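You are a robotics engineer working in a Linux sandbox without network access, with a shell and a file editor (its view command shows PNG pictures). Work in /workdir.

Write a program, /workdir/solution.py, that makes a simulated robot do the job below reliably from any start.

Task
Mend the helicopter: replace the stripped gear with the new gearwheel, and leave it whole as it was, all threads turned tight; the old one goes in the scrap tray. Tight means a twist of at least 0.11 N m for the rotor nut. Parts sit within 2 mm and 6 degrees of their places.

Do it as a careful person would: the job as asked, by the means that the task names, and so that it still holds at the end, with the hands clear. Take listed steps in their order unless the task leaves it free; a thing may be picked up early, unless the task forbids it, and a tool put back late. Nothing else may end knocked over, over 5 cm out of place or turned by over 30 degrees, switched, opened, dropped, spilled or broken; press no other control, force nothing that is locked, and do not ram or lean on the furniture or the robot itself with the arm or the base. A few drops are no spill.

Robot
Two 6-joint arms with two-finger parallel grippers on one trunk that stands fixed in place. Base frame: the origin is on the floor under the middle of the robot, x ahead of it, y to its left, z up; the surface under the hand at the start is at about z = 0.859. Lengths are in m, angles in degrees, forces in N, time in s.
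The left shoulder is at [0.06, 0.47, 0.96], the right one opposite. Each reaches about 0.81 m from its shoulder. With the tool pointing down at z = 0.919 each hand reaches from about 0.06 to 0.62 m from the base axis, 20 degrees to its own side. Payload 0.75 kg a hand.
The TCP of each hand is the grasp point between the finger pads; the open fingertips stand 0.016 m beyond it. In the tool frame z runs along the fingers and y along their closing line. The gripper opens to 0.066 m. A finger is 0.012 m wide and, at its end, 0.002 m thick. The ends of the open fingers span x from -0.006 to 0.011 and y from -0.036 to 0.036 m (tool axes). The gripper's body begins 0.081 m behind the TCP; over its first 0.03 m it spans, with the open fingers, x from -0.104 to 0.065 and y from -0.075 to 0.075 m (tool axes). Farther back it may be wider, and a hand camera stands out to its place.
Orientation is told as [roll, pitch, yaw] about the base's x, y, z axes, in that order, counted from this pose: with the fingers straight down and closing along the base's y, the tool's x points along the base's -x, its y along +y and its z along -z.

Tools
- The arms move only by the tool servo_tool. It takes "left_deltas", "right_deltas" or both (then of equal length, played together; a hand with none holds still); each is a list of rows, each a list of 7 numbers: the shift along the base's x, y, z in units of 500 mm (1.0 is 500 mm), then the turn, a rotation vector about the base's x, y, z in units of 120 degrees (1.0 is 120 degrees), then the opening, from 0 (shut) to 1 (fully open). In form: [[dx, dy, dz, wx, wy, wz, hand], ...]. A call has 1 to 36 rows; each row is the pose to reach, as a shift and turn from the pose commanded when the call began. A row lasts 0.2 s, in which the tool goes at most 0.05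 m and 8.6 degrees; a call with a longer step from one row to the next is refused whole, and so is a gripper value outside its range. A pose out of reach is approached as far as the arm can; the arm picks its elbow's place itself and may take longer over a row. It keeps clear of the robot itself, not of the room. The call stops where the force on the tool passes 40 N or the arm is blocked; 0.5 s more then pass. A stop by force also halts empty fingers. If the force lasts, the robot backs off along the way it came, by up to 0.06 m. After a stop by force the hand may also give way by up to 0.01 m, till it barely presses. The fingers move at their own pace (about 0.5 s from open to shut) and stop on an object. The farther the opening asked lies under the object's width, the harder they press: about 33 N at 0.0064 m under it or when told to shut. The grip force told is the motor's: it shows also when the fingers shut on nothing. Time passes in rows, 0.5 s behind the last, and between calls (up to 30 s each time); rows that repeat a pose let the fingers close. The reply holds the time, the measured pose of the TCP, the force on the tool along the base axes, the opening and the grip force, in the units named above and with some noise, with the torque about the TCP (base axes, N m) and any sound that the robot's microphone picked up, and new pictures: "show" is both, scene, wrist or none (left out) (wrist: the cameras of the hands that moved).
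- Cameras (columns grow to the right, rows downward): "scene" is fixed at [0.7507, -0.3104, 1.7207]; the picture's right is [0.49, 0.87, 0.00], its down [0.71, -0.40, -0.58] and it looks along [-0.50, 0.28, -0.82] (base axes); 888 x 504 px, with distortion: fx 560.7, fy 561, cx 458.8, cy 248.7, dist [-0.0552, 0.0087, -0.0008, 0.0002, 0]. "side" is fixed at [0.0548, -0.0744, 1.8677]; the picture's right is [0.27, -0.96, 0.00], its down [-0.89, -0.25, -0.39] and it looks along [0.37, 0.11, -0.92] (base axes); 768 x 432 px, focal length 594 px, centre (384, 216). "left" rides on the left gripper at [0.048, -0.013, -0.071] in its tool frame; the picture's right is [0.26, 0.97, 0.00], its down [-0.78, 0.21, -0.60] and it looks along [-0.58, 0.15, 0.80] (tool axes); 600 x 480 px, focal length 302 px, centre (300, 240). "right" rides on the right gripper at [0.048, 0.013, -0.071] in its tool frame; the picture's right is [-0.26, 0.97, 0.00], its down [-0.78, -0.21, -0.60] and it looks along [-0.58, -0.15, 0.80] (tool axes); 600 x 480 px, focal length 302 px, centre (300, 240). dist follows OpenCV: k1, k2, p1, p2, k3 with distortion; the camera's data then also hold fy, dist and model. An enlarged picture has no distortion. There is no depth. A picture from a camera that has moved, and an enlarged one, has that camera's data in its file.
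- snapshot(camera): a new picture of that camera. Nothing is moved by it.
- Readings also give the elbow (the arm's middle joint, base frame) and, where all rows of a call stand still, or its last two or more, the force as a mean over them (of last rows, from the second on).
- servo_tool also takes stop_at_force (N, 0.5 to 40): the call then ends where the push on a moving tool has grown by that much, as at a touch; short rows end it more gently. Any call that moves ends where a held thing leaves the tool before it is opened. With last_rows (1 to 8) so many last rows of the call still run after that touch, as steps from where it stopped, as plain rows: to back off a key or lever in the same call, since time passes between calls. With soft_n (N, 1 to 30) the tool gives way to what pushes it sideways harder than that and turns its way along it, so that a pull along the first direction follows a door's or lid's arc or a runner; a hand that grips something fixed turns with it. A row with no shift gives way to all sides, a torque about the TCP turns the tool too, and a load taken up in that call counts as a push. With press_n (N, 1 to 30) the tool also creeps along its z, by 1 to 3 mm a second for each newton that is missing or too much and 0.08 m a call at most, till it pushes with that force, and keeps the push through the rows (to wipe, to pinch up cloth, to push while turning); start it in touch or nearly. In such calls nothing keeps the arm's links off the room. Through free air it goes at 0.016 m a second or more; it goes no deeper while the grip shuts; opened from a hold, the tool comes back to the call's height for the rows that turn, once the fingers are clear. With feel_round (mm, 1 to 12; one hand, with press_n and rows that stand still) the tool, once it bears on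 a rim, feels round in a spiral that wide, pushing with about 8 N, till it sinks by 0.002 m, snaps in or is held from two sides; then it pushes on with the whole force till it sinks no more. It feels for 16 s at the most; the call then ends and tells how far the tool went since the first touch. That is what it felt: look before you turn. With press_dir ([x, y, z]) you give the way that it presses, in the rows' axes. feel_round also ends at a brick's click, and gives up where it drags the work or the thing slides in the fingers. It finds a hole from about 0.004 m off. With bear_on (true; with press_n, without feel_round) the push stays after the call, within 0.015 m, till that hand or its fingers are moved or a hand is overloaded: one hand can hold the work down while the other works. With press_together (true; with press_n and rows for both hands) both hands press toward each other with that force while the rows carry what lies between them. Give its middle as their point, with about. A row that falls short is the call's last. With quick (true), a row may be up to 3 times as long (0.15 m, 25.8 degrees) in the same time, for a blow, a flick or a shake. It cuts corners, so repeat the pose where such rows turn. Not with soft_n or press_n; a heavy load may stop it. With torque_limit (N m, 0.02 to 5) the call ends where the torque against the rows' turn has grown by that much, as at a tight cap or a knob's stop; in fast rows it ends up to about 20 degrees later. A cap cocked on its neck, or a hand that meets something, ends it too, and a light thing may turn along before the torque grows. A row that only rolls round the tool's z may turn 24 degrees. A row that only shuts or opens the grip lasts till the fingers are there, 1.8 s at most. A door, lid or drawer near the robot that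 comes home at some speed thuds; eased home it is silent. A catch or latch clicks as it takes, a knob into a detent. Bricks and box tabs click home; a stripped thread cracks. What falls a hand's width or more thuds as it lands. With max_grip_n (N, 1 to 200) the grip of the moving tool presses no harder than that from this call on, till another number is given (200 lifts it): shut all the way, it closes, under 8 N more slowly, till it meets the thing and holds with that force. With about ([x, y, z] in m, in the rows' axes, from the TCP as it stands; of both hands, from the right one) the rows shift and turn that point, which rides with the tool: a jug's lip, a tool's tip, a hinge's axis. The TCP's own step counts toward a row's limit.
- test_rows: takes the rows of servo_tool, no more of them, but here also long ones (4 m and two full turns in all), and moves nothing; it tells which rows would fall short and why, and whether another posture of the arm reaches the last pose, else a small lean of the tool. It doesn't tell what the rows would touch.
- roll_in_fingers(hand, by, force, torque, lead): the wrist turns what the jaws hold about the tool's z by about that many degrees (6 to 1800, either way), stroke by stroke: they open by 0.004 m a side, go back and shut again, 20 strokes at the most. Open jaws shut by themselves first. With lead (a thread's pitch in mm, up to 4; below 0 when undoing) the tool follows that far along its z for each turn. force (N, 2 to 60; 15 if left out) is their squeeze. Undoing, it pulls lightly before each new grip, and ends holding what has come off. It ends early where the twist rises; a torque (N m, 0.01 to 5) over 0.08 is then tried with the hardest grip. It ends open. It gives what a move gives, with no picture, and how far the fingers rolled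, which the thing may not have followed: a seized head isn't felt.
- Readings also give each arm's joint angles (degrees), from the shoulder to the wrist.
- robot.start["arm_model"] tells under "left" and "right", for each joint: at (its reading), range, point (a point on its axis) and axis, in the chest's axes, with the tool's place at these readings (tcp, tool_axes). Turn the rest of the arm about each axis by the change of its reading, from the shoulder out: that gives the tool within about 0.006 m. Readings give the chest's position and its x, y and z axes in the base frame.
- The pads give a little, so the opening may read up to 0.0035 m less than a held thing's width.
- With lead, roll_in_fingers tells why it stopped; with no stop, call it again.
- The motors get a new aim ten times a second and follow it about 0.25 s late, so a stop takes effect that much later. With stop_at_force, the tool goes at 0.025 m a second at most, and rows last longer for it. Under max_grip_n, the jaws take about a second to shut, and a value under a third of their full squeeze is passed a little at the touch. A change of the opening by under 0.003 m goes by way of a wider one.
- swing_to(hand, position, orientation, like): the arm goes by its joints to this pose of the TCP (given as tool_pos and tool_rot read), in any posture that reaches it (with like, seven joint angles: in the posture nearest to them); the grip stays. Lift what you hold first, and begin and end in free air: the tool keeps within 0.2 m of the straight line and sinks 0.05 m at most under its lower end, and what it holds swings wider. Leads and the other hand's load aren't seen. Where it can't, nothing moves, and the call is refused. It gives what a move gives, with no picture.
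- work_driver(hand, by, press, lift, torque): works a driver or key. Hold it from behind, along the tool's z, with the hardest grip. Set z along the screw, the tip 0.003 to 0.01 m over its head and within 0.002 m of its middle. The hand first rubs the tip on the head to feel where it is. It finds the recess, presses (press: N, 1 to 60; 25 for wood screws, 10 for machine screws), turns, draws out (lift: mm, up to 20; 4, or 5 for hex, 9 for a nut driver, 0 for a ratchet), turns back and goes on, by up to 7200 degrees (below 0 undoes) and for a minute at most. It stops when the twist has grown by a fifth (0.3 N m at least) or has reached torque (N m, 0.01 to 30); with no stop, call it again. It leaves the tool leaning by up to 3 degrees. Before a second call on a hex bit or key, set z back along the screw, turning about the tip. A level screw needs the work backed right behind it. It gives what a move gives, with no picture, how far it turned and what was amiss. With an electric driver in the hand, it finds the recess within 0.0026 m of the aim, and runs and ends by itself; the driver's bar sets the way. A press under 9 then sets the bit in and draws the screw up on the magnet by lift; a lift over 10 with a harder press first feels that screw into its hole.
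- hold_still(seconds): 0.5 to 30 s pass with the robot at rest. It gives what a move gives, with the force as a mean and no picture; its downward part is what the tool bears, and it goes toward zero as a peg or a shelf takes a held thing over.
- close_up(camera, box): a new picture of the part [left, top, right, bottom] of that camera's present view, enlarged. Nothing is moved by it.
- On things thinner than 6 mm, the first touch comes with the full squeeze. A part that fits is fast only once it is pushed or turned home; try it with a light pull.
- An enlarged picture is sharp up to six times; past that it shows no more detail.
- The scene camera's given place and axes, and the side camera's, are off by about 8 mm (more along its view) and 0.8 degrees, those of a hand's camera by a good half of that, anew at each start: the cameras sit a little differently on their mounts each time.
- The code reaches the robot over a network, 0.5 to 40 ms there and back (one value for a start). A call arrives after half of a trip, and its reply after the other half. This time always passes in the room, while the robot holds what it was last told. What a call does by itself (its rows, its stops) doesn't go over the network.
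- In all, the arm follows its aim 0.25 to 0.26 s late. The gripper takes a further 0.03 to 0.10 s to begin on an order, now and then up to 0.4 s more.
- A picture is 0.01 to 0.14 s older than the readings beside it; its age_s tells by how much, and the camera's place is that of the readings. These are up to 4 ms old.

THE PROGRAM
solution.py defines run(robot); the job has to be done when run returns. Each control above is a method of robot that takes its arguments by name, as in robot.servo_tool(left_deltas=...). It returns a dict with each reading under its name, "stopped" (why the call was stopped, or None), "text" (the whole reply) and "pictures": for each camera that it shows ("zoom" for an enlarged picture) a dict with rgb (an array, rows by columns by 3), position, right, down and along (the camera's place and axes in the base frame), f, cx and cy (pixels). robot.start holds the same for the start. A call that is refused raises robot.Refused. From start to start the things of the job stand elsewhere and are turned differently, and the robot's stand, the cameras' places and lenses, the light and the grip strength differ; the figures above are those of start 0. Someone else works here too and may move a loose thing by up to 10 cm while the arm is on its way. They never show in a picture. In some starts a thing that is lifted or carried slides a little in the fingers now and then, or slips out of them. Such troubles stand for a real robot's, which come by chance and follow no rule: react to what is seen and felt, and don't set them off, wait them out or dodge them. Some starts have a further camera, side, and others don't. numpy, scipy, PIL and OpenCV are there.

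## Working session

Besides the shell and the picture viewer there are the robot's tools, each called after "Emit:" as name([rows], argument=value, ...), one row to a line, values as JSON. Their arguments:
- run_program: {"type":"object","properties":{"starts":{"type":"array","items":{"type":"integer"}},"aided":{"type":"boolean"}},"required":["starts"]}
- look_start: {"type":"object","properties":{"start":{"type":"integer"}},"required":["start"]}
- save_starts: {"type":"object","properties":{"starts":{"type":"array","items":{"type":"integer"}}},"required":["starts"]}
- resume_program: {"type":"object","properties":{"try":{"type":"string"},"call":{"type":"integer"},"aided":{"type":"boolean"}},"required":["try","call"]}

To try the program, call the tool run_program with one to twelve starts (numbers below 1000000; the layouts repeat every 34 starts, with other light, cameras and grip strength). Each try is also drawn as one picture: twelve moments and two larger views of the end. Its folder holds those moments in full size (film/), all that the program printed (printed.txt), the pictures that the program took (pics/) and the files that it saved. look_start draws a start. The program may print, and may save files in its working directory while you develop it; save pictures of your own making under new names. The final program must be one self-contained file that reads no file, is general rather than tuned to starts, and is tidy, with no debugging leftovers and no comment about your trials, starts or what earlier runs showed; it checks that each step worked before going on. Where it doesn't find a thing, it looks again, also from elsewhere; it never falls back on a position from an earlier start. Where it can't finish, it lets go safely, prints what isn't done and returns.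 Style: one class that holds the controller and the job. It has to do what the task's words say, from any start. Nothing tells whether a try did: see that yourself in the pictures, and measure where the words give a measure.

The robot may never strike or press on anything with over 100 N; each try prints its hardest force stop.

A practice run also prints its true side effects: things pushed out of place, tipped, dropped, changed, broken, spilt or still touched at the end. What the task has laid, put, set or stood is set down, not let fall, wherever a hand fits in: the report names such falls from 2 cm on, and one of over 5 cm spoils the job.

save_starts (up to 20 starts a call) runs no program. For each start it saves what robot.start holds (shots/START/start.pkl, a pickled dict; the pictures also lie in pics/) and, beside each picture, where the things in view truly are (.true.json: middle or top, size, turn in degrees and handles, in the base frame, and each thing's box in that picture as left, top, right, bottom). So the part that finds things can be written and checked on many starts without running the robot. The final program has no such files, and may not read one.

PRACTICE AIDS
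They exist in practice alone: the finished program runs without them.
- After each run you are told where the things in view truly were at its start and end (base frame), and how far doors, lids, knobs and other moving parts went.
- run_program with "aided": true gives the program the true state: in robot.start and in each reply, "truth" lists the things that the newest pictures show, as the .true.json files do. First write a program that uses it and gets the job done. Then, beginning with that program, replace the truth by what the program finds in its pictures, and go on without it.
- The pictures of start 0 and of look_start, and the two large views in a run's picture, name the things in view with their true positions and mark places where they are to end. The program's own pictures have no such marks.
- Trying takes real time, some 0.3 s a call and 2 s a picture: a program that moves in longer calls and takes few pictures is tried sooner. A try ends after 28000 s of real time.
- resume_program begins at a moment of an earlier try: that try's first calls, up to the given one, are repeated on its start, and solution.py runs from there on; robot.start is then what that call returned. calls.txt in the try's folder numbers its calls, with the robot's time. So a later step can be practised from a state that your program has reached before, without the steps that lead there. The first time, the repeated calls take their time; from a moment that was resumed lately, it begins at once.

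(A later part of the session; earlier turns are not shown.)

```bash
cd /workdir && ls && ls src my && wc -l src/*.py && cat src/a_geometry.py src/c_models.py
```

```text
my
pics
runs
shots
solution.py
src
start0
my:
F1.pkl
G0.pkl
G1.pkl
__pycache__
ba.py
ba0.py
baretest.py
base.py
build.sh
core.py
dev.py
dims.py
dry.py
fing0.py
kin.py
m.png
model0.py
mont.py
mstat.py
ortho.py
plot.py
pm.py
sag.npy
sagfit.py
scantest.py
stiff.py
tips.py
top.py
vis.py

src:
a_geometry.py
b_shapes.py
c_models.py
d_pictures.py
e_class.py
f_finding.py
g_moving.py
h_handling.py
i_job.py
  151 src/a_geometry.py
   86 src/b_shapes.py
  125 src/c_models.py
   73 src/d_pictures.py
  253 src/e_class.py
  163 src/f_finding.py
  151 src/g_moving.py
  204 src/h_handling.py
  130 src/i_job.py
 1336 total
"""Replace the stripped main gear of a model helicopter.

Lengths are in mm and angles in radians, except where a name says degrees.
"""
from types import SimpleNamespace

import cv2
import numpy as np
from numpy.linalg import inv, norm, solve
from scipy.spatial import ConvexHull
from scipy.spatial.transform import Rotation


# ---------------------------------------------------------------- poses

DOWN = np.diag([-1.0, 1.0, -1.0])


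def unit(v):
    return v / np.maximum(norm(v, axis=-1, keepdims=True), 1e-12)


def turn(vector):
    return cv2.Rodrigues(np.array(vector, float))[0]


def frame(place=(0, 0, 0), axes=np.eye(3)):
    pose = np.eye(4)
    pose[:3, :3], pose[:3, 3] = axes, place
    return pose


def upright(place=(0, 0, 0), degrees=0.0):
    return frame(place, turn([0, 0, np.radians(degrees)]))


def pointing_down(place, degrees=0.0, lean=0.0):
    """A tool pose; lean tips the fingers the way that the hand camera looks."""
    return upright(place, degrees) @ frame(axes=turn([0, -np.radians(lean), 0]) @ DOWN)


def carry(pose, points):
    return np.asarray(points, float) @ pose[:3, :3].T + pose[:3, 3]


def twist(step):
    return frame(step[:3], turn(step[3:]))


def gap(goal, pose):
    """Shift and rotation vector, along the base axes, from pose to goal."""
    rotation = Rotation.from_matrix(goal[:3, :3] @ pose[:3, :3].T)
    return np.r_[goal[:3, 3] - pose[:3, 3], rotation.as_rotvec()]


def moved(pose, step):
    return frame(pose[:3, 3] + step[:3], turn(step[3:]) @ pose[:3, :3])


def raised(pose, height):
    return frame((0, 0, height)) @ pose


def adjoint(pose):
    axes = pose[:3, :3]
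    return np.block([[axes, np.cross(pose[:3, 3], axes.T).T], [np.zeros((3, 3)), axes]])


def polar(radius, degrees):
    return carry(upright(degrees=degrees), (radius, 0, 0))


def heading(pose):
    return np.degrees(np.arctan2(-pose[0, 1], pose[1, 1]))


def tilt(pose):
    return np.degrees(np.arccos(np.clip(pose[2, 2], -1, 1)))


def wrap(degrees, period=360.0):
    return (degrees + period / 2) % period - period / 2


def spread(mm, degrees):
    return np.r_[np.broadcast_to(mm, 3), np.radians(np.broadcast_to(degrees, 3))]


# ---------------------------------------------------------------- arms

JOINTS = [0, 1, 3, 4, 5, 6]
FRICTION = np.radians([0.25, 0.70, 0.45, 0.20, 0.20, 0.40])
STIFFNESS = np.array([43.0, 265.0, 227.0, 10.0, 37.0, 10.4])  # N m a radian
SAG = np.radians([0.0, 1.0, 0.45, 0.0, 0.0, 0.0])


def make_arm(start, side):
    model = start["arm_model"][side]
    chest = frame(np.array(start["chest position"]) * 1e3, np.array(start["chest axes"]).T)
    axes = Rotation.from_matrix(np.array(model["tool_axes"]).T).as_matrix()
    points = carry(chest, np.array(model["point"])[JOINTS] * 1e3)
    home = chest @ frame(np.array(model["tcp"]) * 1e3, axes)
    shoulder, elbow, wrist = points[[1, 2, 4]]
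    return SimpleNamespace(
        at=np.radians(model["at"])[JOINTS], points=points, home=home,
        axes=unit(np.array(model["axis"])[JOINTS] @ chest[:3, :3].T),
        shoulder=shoulder, span=0.989 * (norm(elbow - shoulder) + norm(wrist - elbow)),
        hand=norm(home[:3, 3] - wrist), joints=None, aim=None, width=None, opening=1.0,
        offset=np.zeros(6), sag=SAG.copy(), way=np.zeros(6))


def forward(arm, joints):
    """The tool's pose, and each joint's screw about the base origin."""
    pose, axes, points = np.eye(4), [], []
    for axis, point, angle in zip(arm.axes, arm.points, joints - arm.at):
        axes.append(pose[:3, :3] @ axis)
        points.append(carry(pose, point))
        rotation = turn(axis * angle)
        pose = pose @ frame(point - rotation @ point, rotation)
    return pose @ arm.home, np.hstack([np.cross(points, axes), axes]).T


def backward(arm, goal, joints):
    """The joint angles, near the given ones, that come closest to the goal."""
    scale = np.array([1, 1, 1, 200, 200, 200.0])
    for _ in range(40):
        pose, screws = forward(arm, joints)
        error = gap(goal, pose) * scale
        if np.abs(error).max() < 0.005:
            break
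        slope = adjoint(frame(-pose[:3, 3])) @ screws * scale[:, None]
        step = solve(slope.T @ slope + 4 * np.eye(6), slope.T @ error)
        joints = joints + step * min(1, 0.3 / np.abs(step).max())
        joints[2] = max(joints[2], np.radians(8))
    return joints


def azimuth(arm, place):
    x, y = place[:2] - arm.shoulder[:2]
    return np.degrees(np.arctan2(y, x))


def wrist_roll(arm, pose):
    """Degrees by which a tool pose is turned out of the arm's own plane."""
    return wrap(heading(pose) - azimuth(arm, pose[:3, 3]))


def headroom(arm, pose):
    """How far the tool could rise from a pose before the arm is stretched out."""
    wrist = carry(pose, (0, 0, -arm.hand)) - arm.shoulder
    return np.sqrt(max(arm.span ** 2 - wrist[:2] @ wrist[:2], 0)) - wrist[2]

MAST_TOP, PIN_TOP, THREAD_TOP, TRAY_FLOOR = 141.0, 80.0, 137.5, 4.0


def finger_shape(side):
    """One finger in the tool's axes, its pad at y = 0."""
    far, near, back = (-1.14, 0, 16), (8.7, 0, 16), (8.7, side * 1.7, 16)
    far_root, back_root = (-15.1, side * 3.8, -24), (16.8, side * 19.2, -24)
    return join(
        line(far, near, 6), line(far, far_root, 14), line(back, back_root, 14),
        solid([far, near, back, (-1.14, side * 1.7, 16), far_root, back_root,
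               (16.8, side * 3.8, -24), (-15.1, side * 19.2, -24)]),
        solid([(x, side * y, -24) for x in (-15.1, 16.8) for y in (3.8, 19.2)]
              + [(x, side * y, -60) for x in (-20, 22) for y in (4, 34)]))


def body_shape():
    """The airframe: the origin is on the bench under the mast, the nose along +y."""
    canopy = [(0, 62, 64), (10, 62, 61), (18, 62, 53), (20, 62, 43), (10, 62, 25), (0, 80, 64),
              (12, 80, 60), (22, 80, 43), (10, 80, 22), (12, 115, 38), (0, 131, 33)]
    flank = [(62, 21), (62, 52), (-64, 52), (-64, 36), (-40, 21)]
    pieces = [
        rod((0, -70, 42.2), (0, -240, 42.2), 4.1, 16), box((-16, 4), (-280, -235), (15, 90)),
        rod((0, 0, 54), (0, 0, 131), 2.95, 12), ring(MAST_TOP, 2, 8), drum(52, MAST_TOP, 2.8),
        line((-13.8, -63.9, 52), (13.8, -63.9, 52), 5), ring(60, 4.2, 10, 0, 37),
        solid([(x, y, z) for x in (-14, 14) for y, z in flank]),
        solid([(s * x, y, z) for s in (1, -1) for x, y, z in canopy])]
    for s in (1, -1):
        pieces += [
            rod((s * 40, -55, 2.5), (s * 40, 68, 2.5), 2.5, 14),
            line((s * 13.8, -63.9, 52), (s * 13.8, 60, 52), 14),
            line((s * 13.8, -40, 20.7), (s * 13.8, 60, 20.7), 10),
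            line((s * 13.8, -63.9, 36), (s * 13.8, -40, 20.7), 3),
            rod((0, s * 52, 54), (0, s * 52, 68), 4.5, 3), drum(52, 70, 4.5, 0, s * 52),
            ring(70, 4.5, 10, 0, s * 52), ring(PIN_TOP, 2.2, 6, 0, s * 52),
            path([(s * x, 62.5, z) for x, z in [(0, 64.4), (10.4, 61.4), (18.2, 52.8), (20.5, 43)]], 3),
            path([(s * x, 80, z) for x, z in [(0, 63.7), (10.9, 60.7), (19, 52)]], 3)]
        for y in (-32.3, 45.6):
            pieces += [rod((s * 17, y, 22.2), (s * 29, y, 19.9), 2, 2),
                       rod((s * 31, y, 19), (s * 38, y, 10.3), 2, 2)]
    return join(*pieces)


def gear_shape():
    holes = [ring(7.2, 4.45, 8, x, y) for x, y, _ in ring(0, 20.4, 6).points]
    return join(ring(0, 31.7, 30), ring(7.2, 31.7, 30), drum(0, 7.2, 30.5),
                disc(7.2, 17, 9.9, 16), ring(17, 3.3, 8), *holes)


def bridge_shape():
    pieces = [box((-10, 10), (-58, 58), (0, 4.8)), disc(4.8, 14, 10, 16), ring(14, 3.35, 8)]
    for s in (1, -1):
        pieces += [line((s * 10, -54, z), (s * 10, 54, z), 14) for z in (0, 4.8)]
        pieces += [path([(x, s * y, 4.8) for x, y in [(-10, 56.2), (-6.2, 60.1), (6.2, 60.1), (10, 56.2)]], 2),
                   ring(4.8, 2.8, 6, 0, s * 52.1)]
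    return join(*pieces)


def swashplate_shape():
    links = [ball(centre, 2.2) for centre in ring(6.8, 20.9, 6).points[::2]]
    return join(disc(2.4, 10.8, 16.8, 24), ring(16, 13, 20), drum(12.5, 16, 13),
                ring(18, 8, 14), drum(16, 18, 8), ring(18, 3.35, 8), *links)


def head_shape():
    blade = [(6.5, 34), (-4, 34), (-15.5, 60), (-15.5, 168), (0, 176), (6.5, 172)]
    pieces = [rod((0, 0, 1), (0, 0, 16), 8.9, 4), disc(0, 30, 8.9, 16), ring(30, 3.35, 8)]
    for s in (1, -1):
        grip = [(4.7, 10), (4.7, 35.7), (-4.7, 35.7), (-4.7, 10)]
        paddle = [(53.9, 9.35), (77.8, 9.35), (77.8, -9.35), (53.9, -9.35), (53.9, 9.35)]
        pieces += [
            path([(x, s * y, 26.1) for x, y in grip], 4), box((-4.7, 4.7), (s * 5, s * 35.7), (18, 26.1)),
            path([(s * x, y, 9.4) for x, y in paddle], 4), box((s * 54, s * 78), (-9.4, 9.4), (6.8, 9.4)),
            solid([(s * x, s * y, z) for z in (21, 23) for x, y in blade])]
        pieces += [line((x, s * 10, 18), (x, s * 34, 18), 4) for x in (4.7, -4.7)]
        pieces += [line((s * x, s * 62, 22.2), (s * x, s * 160, 22.2), 10) for x in (6.5, -15.45)]
        pieces += [line((s * 6.5, s * y, 23.2), (-s * 15.45, s * y, 23.2), 4) for y in (150.6, 160.8)]
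    return join(*pieces)


def nut_shape():
    return join(disc(4.6, 13, 12.65, 24), ring(13, 3.4, 10), rod((0, 0, 5), (0, 0, 12), 12.65, 2))


def tray_shape():
    wall = join(line((55, -44, 26), (55, 44, 26), 10), line((52, -44, 26), (52, 44, 26), 10),
                line((55, -44, 0), (55, 44, 0), 6))
    quarters = [upright(degrees=degrees) for degrees in (0, 90, 180, 270)]
    corners = box((52, 55), (-52, 52), (0, 26)).solids[0].corners
    return join(*(join(piece(carry(q, wall.points), carry(q, wall.along)), solid(carry(q, corners)))
                  for q in quarters))


def hand_boxes(width):
    """The gripper and its camera in the tool's axes: x from, x to, half breadth, lowest z."""
    return [(-4, 11, width / 2 + 4, 16), (-15, 17, width / 2 + 19, 0), (-20, 22, width / 2 + 34, -24),
            (-30, 30, 75, -76), (-104, 65, 50, -81), (25, 88, 42, -52)]


def thing(shape, colour, paint, period, **more):
    """paint: points that show the colour; period: degrees of turn after which it looks the same."""
    return SimpleNamespace(shape=shape, bulk=bulk(shape), colour=colour, paint=paint, period=period, **more)


# seat: the height of a part's foot on the mast; grip: that of the fingertips over its foot;
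# across: its width there; square: the jaws must close along its x; leans: how the hand may lean.
THINGS = {
    "helicopter": thing(body_shape(), "yellow", line((-9, 71, 63), (9, 71, 63), 5).points, 360),
    "scrap tray": thing(tray_shape(), "red", ring(26, 25, 8).points, 90),
    "old gear": thing(gear_shape(), "yellow", ring(7.2, 13.5, 12).points, 60,
                      seat=52, grip=9.5, across=20, square=False, leans=(18,)),
    "new gear": thing(gear_shape(), "plain", ring(7.2, 13.5, 12).points, 60,
                      seat=52, grip=9.5, across=20, square=False, leans=(0, 10, 20, 30)),
    "bridge": thing(bridge_shape(), "plain", line((0, -48, 5), (0, 48, 5), 8).points, 180,
                    seat=70, grip=2.5, across=20, square=True, leans=(0, 10, 20)),
    "swashplate": thing(swashplate_shape(), "blue", ring(10.8, 15.3, 12).points, 120,
                        seat=84, grip=3.5, across=33.6, square=True, leans=(0, 10, 20)),
    "rotor head": thing(head_shape(), "blue", [(0, y, 26.1) for y in (-25, -20, -15, 15, 20, 25)], 180,
                        seat=102, grip=14, across=18, square=True, leans=(0, 10)),
    "nut": thing(nut_shape(), "red", ring(13, 8, 8).points, 20,
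                 seat=132, grip=2.5, across=25, square=False, leans=(0, 10, 20)),
}
SHAPES = {name: about.shape for name, about in THINGS.items()}
SHAPES.update({f"{side} finger {s}": finger_shape(s) for side in ("left", "right") for s in (1, -1)})
FINGERTIP = np.array([3.0, 0.0, 16.0])
```

```bash
cd /workdir && cat src/e_class.py src/f_finding.py
```

```text
# ---------------------------------------------------------------- controller and job

SIDES = ("left", "right")
BENCH = 868.0  # nominal height of the work board
CRUISE = 152.0  # fingers and loads travel this high over it
GRIP = 25.0  # N
STROKE = 300.0  # degrees that the wrist turns the nut in one grip
MAP_LOW, MAP_SIZE, MAP_GRAIN = np.array([180.0, -500.0]), np.array([180, 520]), 3.0


class Mechanic:
    """Keeps one estimate of arms, cameras and things, moves by it, and does the repair."""

    def __init__(self, robot):
        self.robot = robot
        self.random = np.random.default_rng(0)
        self.arms = {side: make_arm(robot.start, side) for side in SIDES}
        self.nodes = {}
        self.doubt = np.zeros((0, 0))
        self.take_readings(robot.start)
        for side, arm in self.arms.items():
            arm.mount = inv(forward(arm, arm.joints)[0]) @ camera_pose(robot.start["pictures"][side])
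            self.distrust(side)
        self.refresh_hands()
        self.place("scene camera", None, camera_pose(robot.start["pictures"]["scene"]), spread(8, 0.8))
        self.bench = BENCH
        self.bare = np.zeros(MAP_SIZE[::-1], bool)
        self.turns_undone = 0.0

    # ------------------------------------------------------------ the estimate

    def place(self, name, parent, pose, sigma):
        """Put a thing at a pose in its parent's frame, forgetting what was known of it."""
        if name in self.nodes:
            slot = self.nodes[name].slot
        else:
            slot = slice(len(self.doubt), len(self.doubt) + 6)
            self.doubt = np.pad(self.doubt, (0, 6))
        self.nodes[name] = SimpleNamespace(parent=parent, pose=pose, slot=slot)
        self.doubt[slot, :] = self.doubt[:, slot] = 0
        self.loosen(name, sigma)

    def loosen(self, name, sigma):
        slot = self.nodes[name].slot
        self.doubt[slot, slot] += np.diag(sigma ** 2)

    def distrust(self, side):
        """Forget what is known of the errors in an arm's readings and its camera's mount."""
        self.arms[side].offset[:] = 0
        self.place(f"{side} arm", None, None, np.radians([1.0, 0.6, 0.6, 2.5, 2.5, 2.5]))
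        self.place(f"{side} camera", side, self.arms[side].mount, spread(4, 0.5))

    def stand(self, name, pose, mm, degrees, height=0.0):
        """Believe a thing to stand upright on the bench, under a pose."""
        place = (*pose[:2, 3], self.bench + height)
        self.place(name, None, upright(place, heading(pose)), spread((mm, mm, 1), (0.1, 0.1, degrees)))

    def thread(self, name, height, degrees=0.0):
        """Believe a part to be on the mast."""
        self.place(name, "helicopter", upright((0, 0, height), degrees), spread(0.2, (0.2, 0.2, 1)))

    def on_mast(self, name):
        return inv(self.pose("helicopter")) @ self.pose(name)

    def load(self, side):
        return (self.group(side)[1:] or [None])[0]

    def chain(self, name):
        """A thing's pose in the base frame, and the twist that each unknown gives it."""
        if name is None:
            return np.eye(4), np.zeros((6, len(self.doubt)))
        node = self.nodes[name]
        pose, slopes = self.chain(node.parent)
        if node.pose is None:
            arm = self.arms[name.split()[0]]
            pose, slopes[:, node.slot] = forward(arm, arm.joints + arm.offset)
        else:
            pose = pose @ node.pose
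            slopes[:, node.slot] = adjoint(pose)
        return pose, slopes

    def pose(self, name):
        return self.chain(name)[0]

    def group(self, name):
        """A thing and the parts that sit on it."""
        return [name] + [n for n in THINGS if n in self.nodes and self.nodes[n].parent == name]

    def correct(self, step):
        for name, node in self.nodes.items():
            if node.pose is None:
                self.arms[name.split()[0]].offset += step[node.slot]
            else:
                node.pose = node.pose @ twist(step[node.slot])

    def remember(self):
        return ({name: SimpleNamespace(**vars(node)) for name, node in self.nodes.items()},
                [arm.offset.copy() for arm in self.arms.values()], self.doubt.copy())

    def recall(self, memory):
        nodes, offsets, doubt = memory
        self.nodes = {name: SimpleNamespace(**vars(node)) for name, node in nodes.items()}
        self.doubt = doubt.copy()
        for arm, offset in zip(self.arms.values(), offsets):
            arm.offset = offset.copy()

    # ------------------------------------------------------------ seeing

    def photograph(self, camera):
        reply = self.robot.snapshot(camera=camera)
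        return make_view(reply["pictures"][camera], f"{camera} camera")

    def enlarge(self, view, point, times):
        half = view.size / times / 2
        middle = np.clip(project(view, carry(inv(self.pose(view.camera)), point)), half, view.size - half)
        corners = np.r_[middle - half, middle + half].tolist()
        reply = self.robot.close_up(camera=view.camera.split()[0], box=corners)
        return make_view(reply["pictures"]["zoom"], view.camera)

    def edges_in_sight(self, view, name, alone=False):
        """Where the edges of a thing should show, and how they move with the unknowns."""
        shape, (pose, slopes) = SHAPES[name], self.chain(name)
        camera, camera_slopes = self.chain(view.camera)
        eye, to_camera = camera[:3, 3], inv(camera)
        local = outline(shape, carry(inv(pose), eye))
        points = carry(pose, local)
        seen = carry(to_camera, points)
        pixels = project(view, seen)
        along = project(view, carry(to_camera @ pose, local + 0.1 * shape.along)) - pixels
        good = (seen[:, 2] > 10) & (norm(along, axis=1) * seen[:, 2] / view.f > 0.03)
        if not alone:
            good &= (pixels > 3).all(1) & (pixels < view.size - 4).all(1)
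        for other in [name] if alone else [n for n in self.nodes if n in SHAPES]:
            into = inv(self.pose(other))
            skin = -1.0 if "finger" in other and other != name else 0.35
            good[good] = ~hidden(SHAPES[other], carry(into, points[good]), carry(into, eye), skin)
        points, seen, normals = points[good], seen[good], unit(along[good])[:, ::-1] * [-1, 1]
        pull = np.c_[normals, -(normals * seen[:, :2]).sum(1) / seen[:, 2]] * (view.f / seen[:, 2:])
        pull = pull @ camera[:3, :3].T
        return SimpleNamespace(local=local[good], pixels=pixels[good], normals=normals,
                               slopes=np.c_[pull, np.cross(points, pull)] @ (slopes - camera_slopes))

    def fit(self, views, names, widths=(4, 2.5, 1.5, 1.0), head_start=None):
        """Refine the estimate so that the things' edges fall on edges in the views."""
        total = np.zeros(len(self.doubt)) if head_start is None else head_start.copy()
        self.correct(total)
        identity, firmness = np.eye(len(total)), np.zeros_like(self.doubt)
        for width in widths:
            found = [(view, self.edges_in_sight(view, name)) for view in views for name in names]
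            found = [(e.slopes, *steps_along(view, e.pixels, e.normals, int(3 * width + 2)))
                     for view, e in found if len(e.pixels)]
            if not found:
                return
            slopes, offsets, weights = (np.vstack(column) for column in zip(*found))
            sigma = np.clip(1.5 * np.sqrt((slopes @ self.doubt * slopes).sum(1)), 1.0, width)
            step = np.zeros_like(total)
            for _ in range(4):
                left = offsets - (slopes @ step)[:, None]
                share = weights * np.exp(-0.5 * (left / sigma[:, None]) ** 2)
                mass = share.sum(1)
                miss = (share * left).sum(1) / (mass + 1e-9) + slopes @ (step + total)
                trust = mass / (mass + 0.15) / (1.8 * sigma) ** 2
                firmness = slopes.T @ (slopes * trust[:, None])
                step = solve(identity + self.doubt @ firmness, self.doubt @ (slopes.T @ (trust * miss))) - total
            self.correct(step)
            total += step
        self.doubt = solve(identity + self.doubt @ firmness, self.doubt)
        self.doubt = (self.doubt + self.doubt.T) / 2

    def match(self, view, names):
        """How well the things' edges show where they are believed to be."""
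        if not hasattr(view, "sharp"):
            view.sharp = edge_maps(view.tones, 0)
        scores = []
        for name in names:
            edges = self.edges_in_sight(view, name)
            u, v = np.round(edges.pixels).astype(int).T
            scores += list(view.sharp[direction(edges.normals), v, u])
        return np.sum(scores) / max(len(scores), 25)

    def guesses(self, view, names, count=3):
        """Likely corrections of the estimate, found by trying many against the view's edges."""
        if not hasattr(view, "soft"):
            view.soft = edge_maps(view.tones, 2)
        (pose, slopes), (camera, camera_slopes) = self.chain(names[0]), self.chain(view.camera)
        edges = [self.edges_in_sight(view, name, alone=len(names) == 1) for name in names]
        points = np.vstack([carry(inv(pose) @ self.pose(n), e.local) for n, e in zip(names, edges)])
        layers = direction(np.vstack([e.normals for e in edges]))
        if len(points) < 10:
            return []
        some = self.random.permutation(len(points))[:160]
        points, layers = points[some].astype(np.float32), layers[some]
        slopes = inv(adjoint(pose)) @ (slopes - camera_slopes)
        covariance = slopes @ self.doubt @ slopes.T + np.diag(spread(0.05, 0.02) ** 2)
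        root, seen = np.linalg.cholesky(covariance), inv(camera) @ pose
        maps = np.pad(view.soft, ((0, 0), (1, 1), (1, 1)))

        def score(draws):
            steps = draws @ root.T
            axes = (seen[:3, :3] @ Rotation.from_rotvec(steps[:, 3:]).as_matrix()).astype(np.float32)
            spots = points @ axes.transpose(0, 2, 1) + carry(seen, steps[:, :3])[:, None].astype(np.float32)
            pixels = np.clip(project(view, spots) + 1.5, 0, view.size + 1).astype(np.int32)
            return maps[layers, pixels[..., 1], pixels[..., 0]].mean(1) - 0.002 * (draws ** 2).sum(1)

        draws = self.random.normal(size=(12000, 6)) * 1.3
        scores = np.concatenate([score(some) for some in np.split(draws, 6)])
        best = np.argsort(-scores)[:40]
        draws, scores = draws[best], scores[best]
        for stride in (0.4, 0.25, 0.15, 0.1, 0.06, 0.03):
            trials = draws[:, None] + stride * self.random.normal(size=(len(draws), 40, 6))
            trials[:, 0] = draws
            scores = score(trials.reshape(-1, 6)).reshape(len(draws), -1)
            draws, scores = trials[np.arange(len(draws)), scores.argmax(1)], scores.max(1)
        chosen = []
        for step in draws[np.argsort(-scores)] @ root.T:
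            pixels = project(view, carry(seen @ twist(step), points))
            if len(chosen) < count and all(np.median(norm(pixels - p, axis=1)) > 4 for _, p in chosen):
                chosen.append((step, pixels))
        return [self.doubt @ slopes.T @ solve(covariance, step) for step, _ in chosen]

    def lock(self, view, names):
        """Search widely for things that stand together, keep the best fit and rate it."""
        memory = self.remember()
        results = [(0.0, memory)]
        for guess in self.guesses(view, names):
            self.fit([view], names, head_start=guess)
            results.append((self.match(view, names), self.remember()))
            self.recall(memory)
        score, memory = max(results, key=lambda result: result[0])
        self.recall(memory)
        return score

    def sight_fingers(self, side):
        """Find how the hand camera is mounted from the dark outline of the fingers."""
        view = self.photograph(side)
        light = cv2.GaussianBlur(view.tones[..., 0], (0, 0), 1.5)
        camera = self.nodes[view.camera]
        fingers, points, normals = [f"{side} finger 1", f"{side} finger -1"], [], []
        for name in fingers:
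            edges = self.edges_in_sight(view, name, alone=True)
            seen = inv(camera.pose) @ self.nodes[name].pose
            inside = project(view, carry(seen, [3, 6 * int(name.split()[-1]), -4]))
            outward = np.sign(((edges.pixels - inside) * edges.normals).sum(1))
            points.append(carry(seen, edges.local))
            normals.append(edges.normals * outward[:, None])
        grid = np.stack(np.meshgrid(*[np.arange(-12, 12.1)] * 3), -1).reshape(-1, 3)
        pixels, normals = project(view, np.vstack(points) - grid[:, None]), np.vstack(normals)
        contrast = sample(light, pixels + 4 * normals) - sample(light, pixels - 4 * normals)
        guess = np.zeros(len(self.doubt))
        guess[camera.slot][:3] = grid[np.clip(contrast, -0.6, 0.6).mean(1).argmax()]
        self.fit([view], fingers, head_start=guess)
        return self.match(view, fingers)

    # ------------------------------------------------------------ finding

    def overhead(self, view, low, size, grain, height):
        """The view's tones on a level grid above the bench, and where it covers the grid."""
        xs, ys = np.meshgrid(*(low[k] + grain * np.arange(size[k]) for k in (0, 1)))
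        seen = carry(inv(self.pose(view.camera)), np.dstack([xs, ys, 0 * xs + self.bench + height]))
        pixels = np.clip(project(view, seen), -10, 2000)
        return sample(view.tones, pixels), ((pixels > 2) & (pixels < view.size - 3)).all(2)

    def template(self, name):
        """Edges of a thing and its parts as seen from above, and the points that show colours."""
        eye, marks = np.array([0, 0, 1e4]), []
        poses = {n: inv(self.pose(name)) @ self.pose(n) for n in self.group(name)}
        for part, pose in poses.items():
            shape, about = SHAPES[part], THINGS[part]
            points = carry(pose, outline(shape, eye))
            normals = np.cross(shape.along @ pose[:3, :3].T, [0, 0, 1])
            good = norm(normals, axis=1) > 0.7
            for other, place in poses.items():
                good &= ~hidden(SHAPES[other], carry(inv(place), points), eye, 0.35)
            marks += [(point, normal, None) for point, normal in zip(points[good], normals[good])]
        marks = [marks[k] for k in self.random.permutation(len(marks))[:140]]
        for part, pose in poses.items():
            marks += [(point, np.zeros(3), THINGS[part].colour) for point in carry(pose, THINGS[part].paint)]
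        return marks

    def scan(self, view, name, middle, reach, count=3):
        """Likely poses of a thing that stands on the bench within reach (x, y) of the middle."""
        marks = self.template(name)
        radius = max(norm(point[:2]) for point, _, _ in marks)
        grain = 3.0 if radius > 100 else 1.5
        pad, size = int(radius / grain) + 2, (2 * np.broadcast_to(reach, 2) / grain).astype(int)
        low = np.asarray(middle[:2]) - reach
        headings = np.arange(0, THINGS[name].period, np.degrees(2.5 * grain / radius))
        scores = np.zeros((len(headings), size[1], size[0]), np.float32)
        paints = sum(colour is not None for _, _, colour in marks)
        for level in {round(point[2] / 5) for point, _, _ in marks}:
            points, normals, colours = zip(*(mark for mark in marks if round(mark[0][2] / 5) == level))
            tones, covered = self.overhead(view, low - pad * grain, size + 2 * pad, grain, np.mean(points, 0)[2])
            edges = edge_maps(tones, 1) * covered / (len(marks) - paints)
            tints = {colour: tint(tones, colour) * covered * (0.3 / paints) for colour in colours if colour}
            for score, degrees in zip(scores, headings):
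                pose = upright(degrees=degrees)
                spots = np.round(carry(pose, points)[:, :2] / grain).astype(int) + pad
                for (u, v), layer, colour in zip(spots, direction(carry(pose, normals)), colours):
                    score += (tints[colour] if colour else edges[layer])[v:v + size[1], u:u + size[0]]
        best, found = scores.max(0), []
        for _ in range(count):
            v, u = np.unravel_index(best.argmax(), best.shape)
            place = (*(low + grain * np.array([u, v])), self.bench)
            found.append((best[v, u], upright(place, headings[scores[:, v, u].argmax()])))
            cv2.circle(best, (int(u), int(v)), int(25 / grain), -1, -1)
        return found

    def trials(self, view, name, reach):
        """Fit a thing to a view in ever bolder ways; yields how well it shows after each."""
        names, memory, parent = self.group(name), self.remember(), self.nodes[name].parent
        slack = {None: spread((1, 1, 0.03), (0.01, 0.01, 1)),
                 "helicopter": spread((0, 0, 0.5), (0, 0, 1.5))}.get(parent, spread(0.35, 0.7))
        self.loosen(name, slack)
        self.fit([view], names)
        yield self.match(view, names)
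        self.recall(memory)
        self.loosen(name, 6 * slack)
        yield self.lock(view, names)
        self.recall(memory)
        for _, pose in self.scan(view, name, self.pose(name)[:, 3], reach) if reach else ():
            if self.vacant(name, pose):
                self.stand(name, pose, 10, 3)
                yield self.lock(view, names)
                self.recall(memory)

    def vacant(self, name, pose):
        """Whether no other known thing stands where this one seems to be."""
        return all(norm(self.pose(other)[:2, 3] - pose[:2, 3]) > 25 for other in THINGS
                   if other in self.nodes and self.nodes[other].parent is None
                   and other != name and "scrap tray" not in (name, other))

    def confirm(self, view, name, reach=0, least=0.33):
        """Refine a thing's pose from a view; where it doesn't show, nothing changes."""
        kept = memory = self.remember()
        for score in self.trials(view, name, reach):
            if score > least:
                least, kept = score + 0.04, self.remember()
            if score > 0.47:
                break
        self.recall(kept)
        return kept is not memory

    def viewpoint(self, side, name, swerve):
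        """A tool pose, swerve degrees round the shoulder, from which the camera faces a thing."""
        arm, target = self.arms[side], self.pose(name)[:3, 3]
        radius = min(norm((target - arm.shoulder)[:2]) - 45, 480)
        x, y, _ = arm.shoulder + polar(radius, azimuth(arm, target) + swerve)
        return pointing_down((x, y, self.bench + 215), np.degrees(np.arctan2(target[1] - y, target[0] - x)))

    def sweep(self, side):
        """Views of the whole bench that a hand can reach."""
        arm = self.arms[side]
        for aside in np.linspace(-420, 420, 7):
            place = (min(330, arm.shoulder[0] + np.sqrt(480 ** 2 - aside ** 2)), arm.shoulder[1] + aside)
            if -350 < place[1] < 800:
                self.travel(side, pointing_down((*place, self.bench + 235), aside / 20))
                yield self.photograph(side)

    def leads(self, side, name):
        """Places where a lost thing may be: from the scene camera, then from a sweep of the bench."""
        self.rest(side)
        yield from self.overview(self.photograph("scene"), name)
        for view in self.sweep(side):
            for score, pose in self.scan(view, name, self.pose(side)[:2, 3] + (120, 0), 180, 1):
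                if score > 0.55:
                    yield pose

    def overview(self, view, name):
        return [pose for _, pose in self.scan(view, name, (430, 200), np.array([230, 720]))]

    def visit(self, side, name, swerves):
        for swerve in swerves:
            self.travel(side, self.viewpoint(side, name, swerve))
            if self.confirm(self.photograph(side), name, reach=140):
                return True
        return False

    def find(self, side, name):
        """Look for a thing on the bench where it is believed to be, then everywhere."""
        if self.visit(side, name, (0, 10, -10)):
            return
        for pose in self.leads(side, name):
            if self.vacant(name, pose):
                self.stand(name, pose, 15, 3)
                if self.visit(side, name, (0,)):
                    return
        raise RuntimeError(f"the {name} is nowhere to be seen")

    def look(self, side, name=None, closely=False):
        """Refine the poses of a thing and of what the hand holds; a thing that has gone is sought."""
        view, load = self.photograph(side), self.load(side)
        base = name and (self.nodes[name].parent or name)
        if load:
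            self.confirm(view, load, least=0.2)
        if base and not self.confirm(view, base):
            self.find(side, base)
            raise InterruptedError(f"the {base} was not where it had been")
        if base != name and not self.confirm(view, name, least=0.2):
            self.stand(name, self.pose(name), 15, 3)
            self.find(side, name)
            raise InterruptedError(f"the {name} was not on the mast")
        if closely:
            names = (self.group(base) if base else []) + self.group(side)[1:]
            self.fit([self.enlarge(view, carry(self.pose(load or name), (0, 0, 8)), 2.2)], names)
        return view

    def chart(self, view):
        """Note where a view shows bare bench."""
        tones, covered = self.overhead(view, MAP_LOW, MAP_SIZE, MAP_GRAIN, 0)
        slope = norm(np.dstack([cv2.Sobel(tones, -1, 1, 0), cv2.Sobel(tones, -1, 0, 1)]), axis=2) / 8
        plain = covered & (slope < 0.045) & (tones[..., 0] > -0.9) & (tint(tones, "plain") > 0.2)
        plain = cv2.morphologyEx(plain.astype(np.uint8), cv2.MORPH_OPEN, np.ones((3, 3)))
        count, patches = cv2.connectedComponents(plain, connectivity=4)
        if count > 1:
            self.bare |= patches == 1 + np.bincount(patches.ravel())[1:].argmax()
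```

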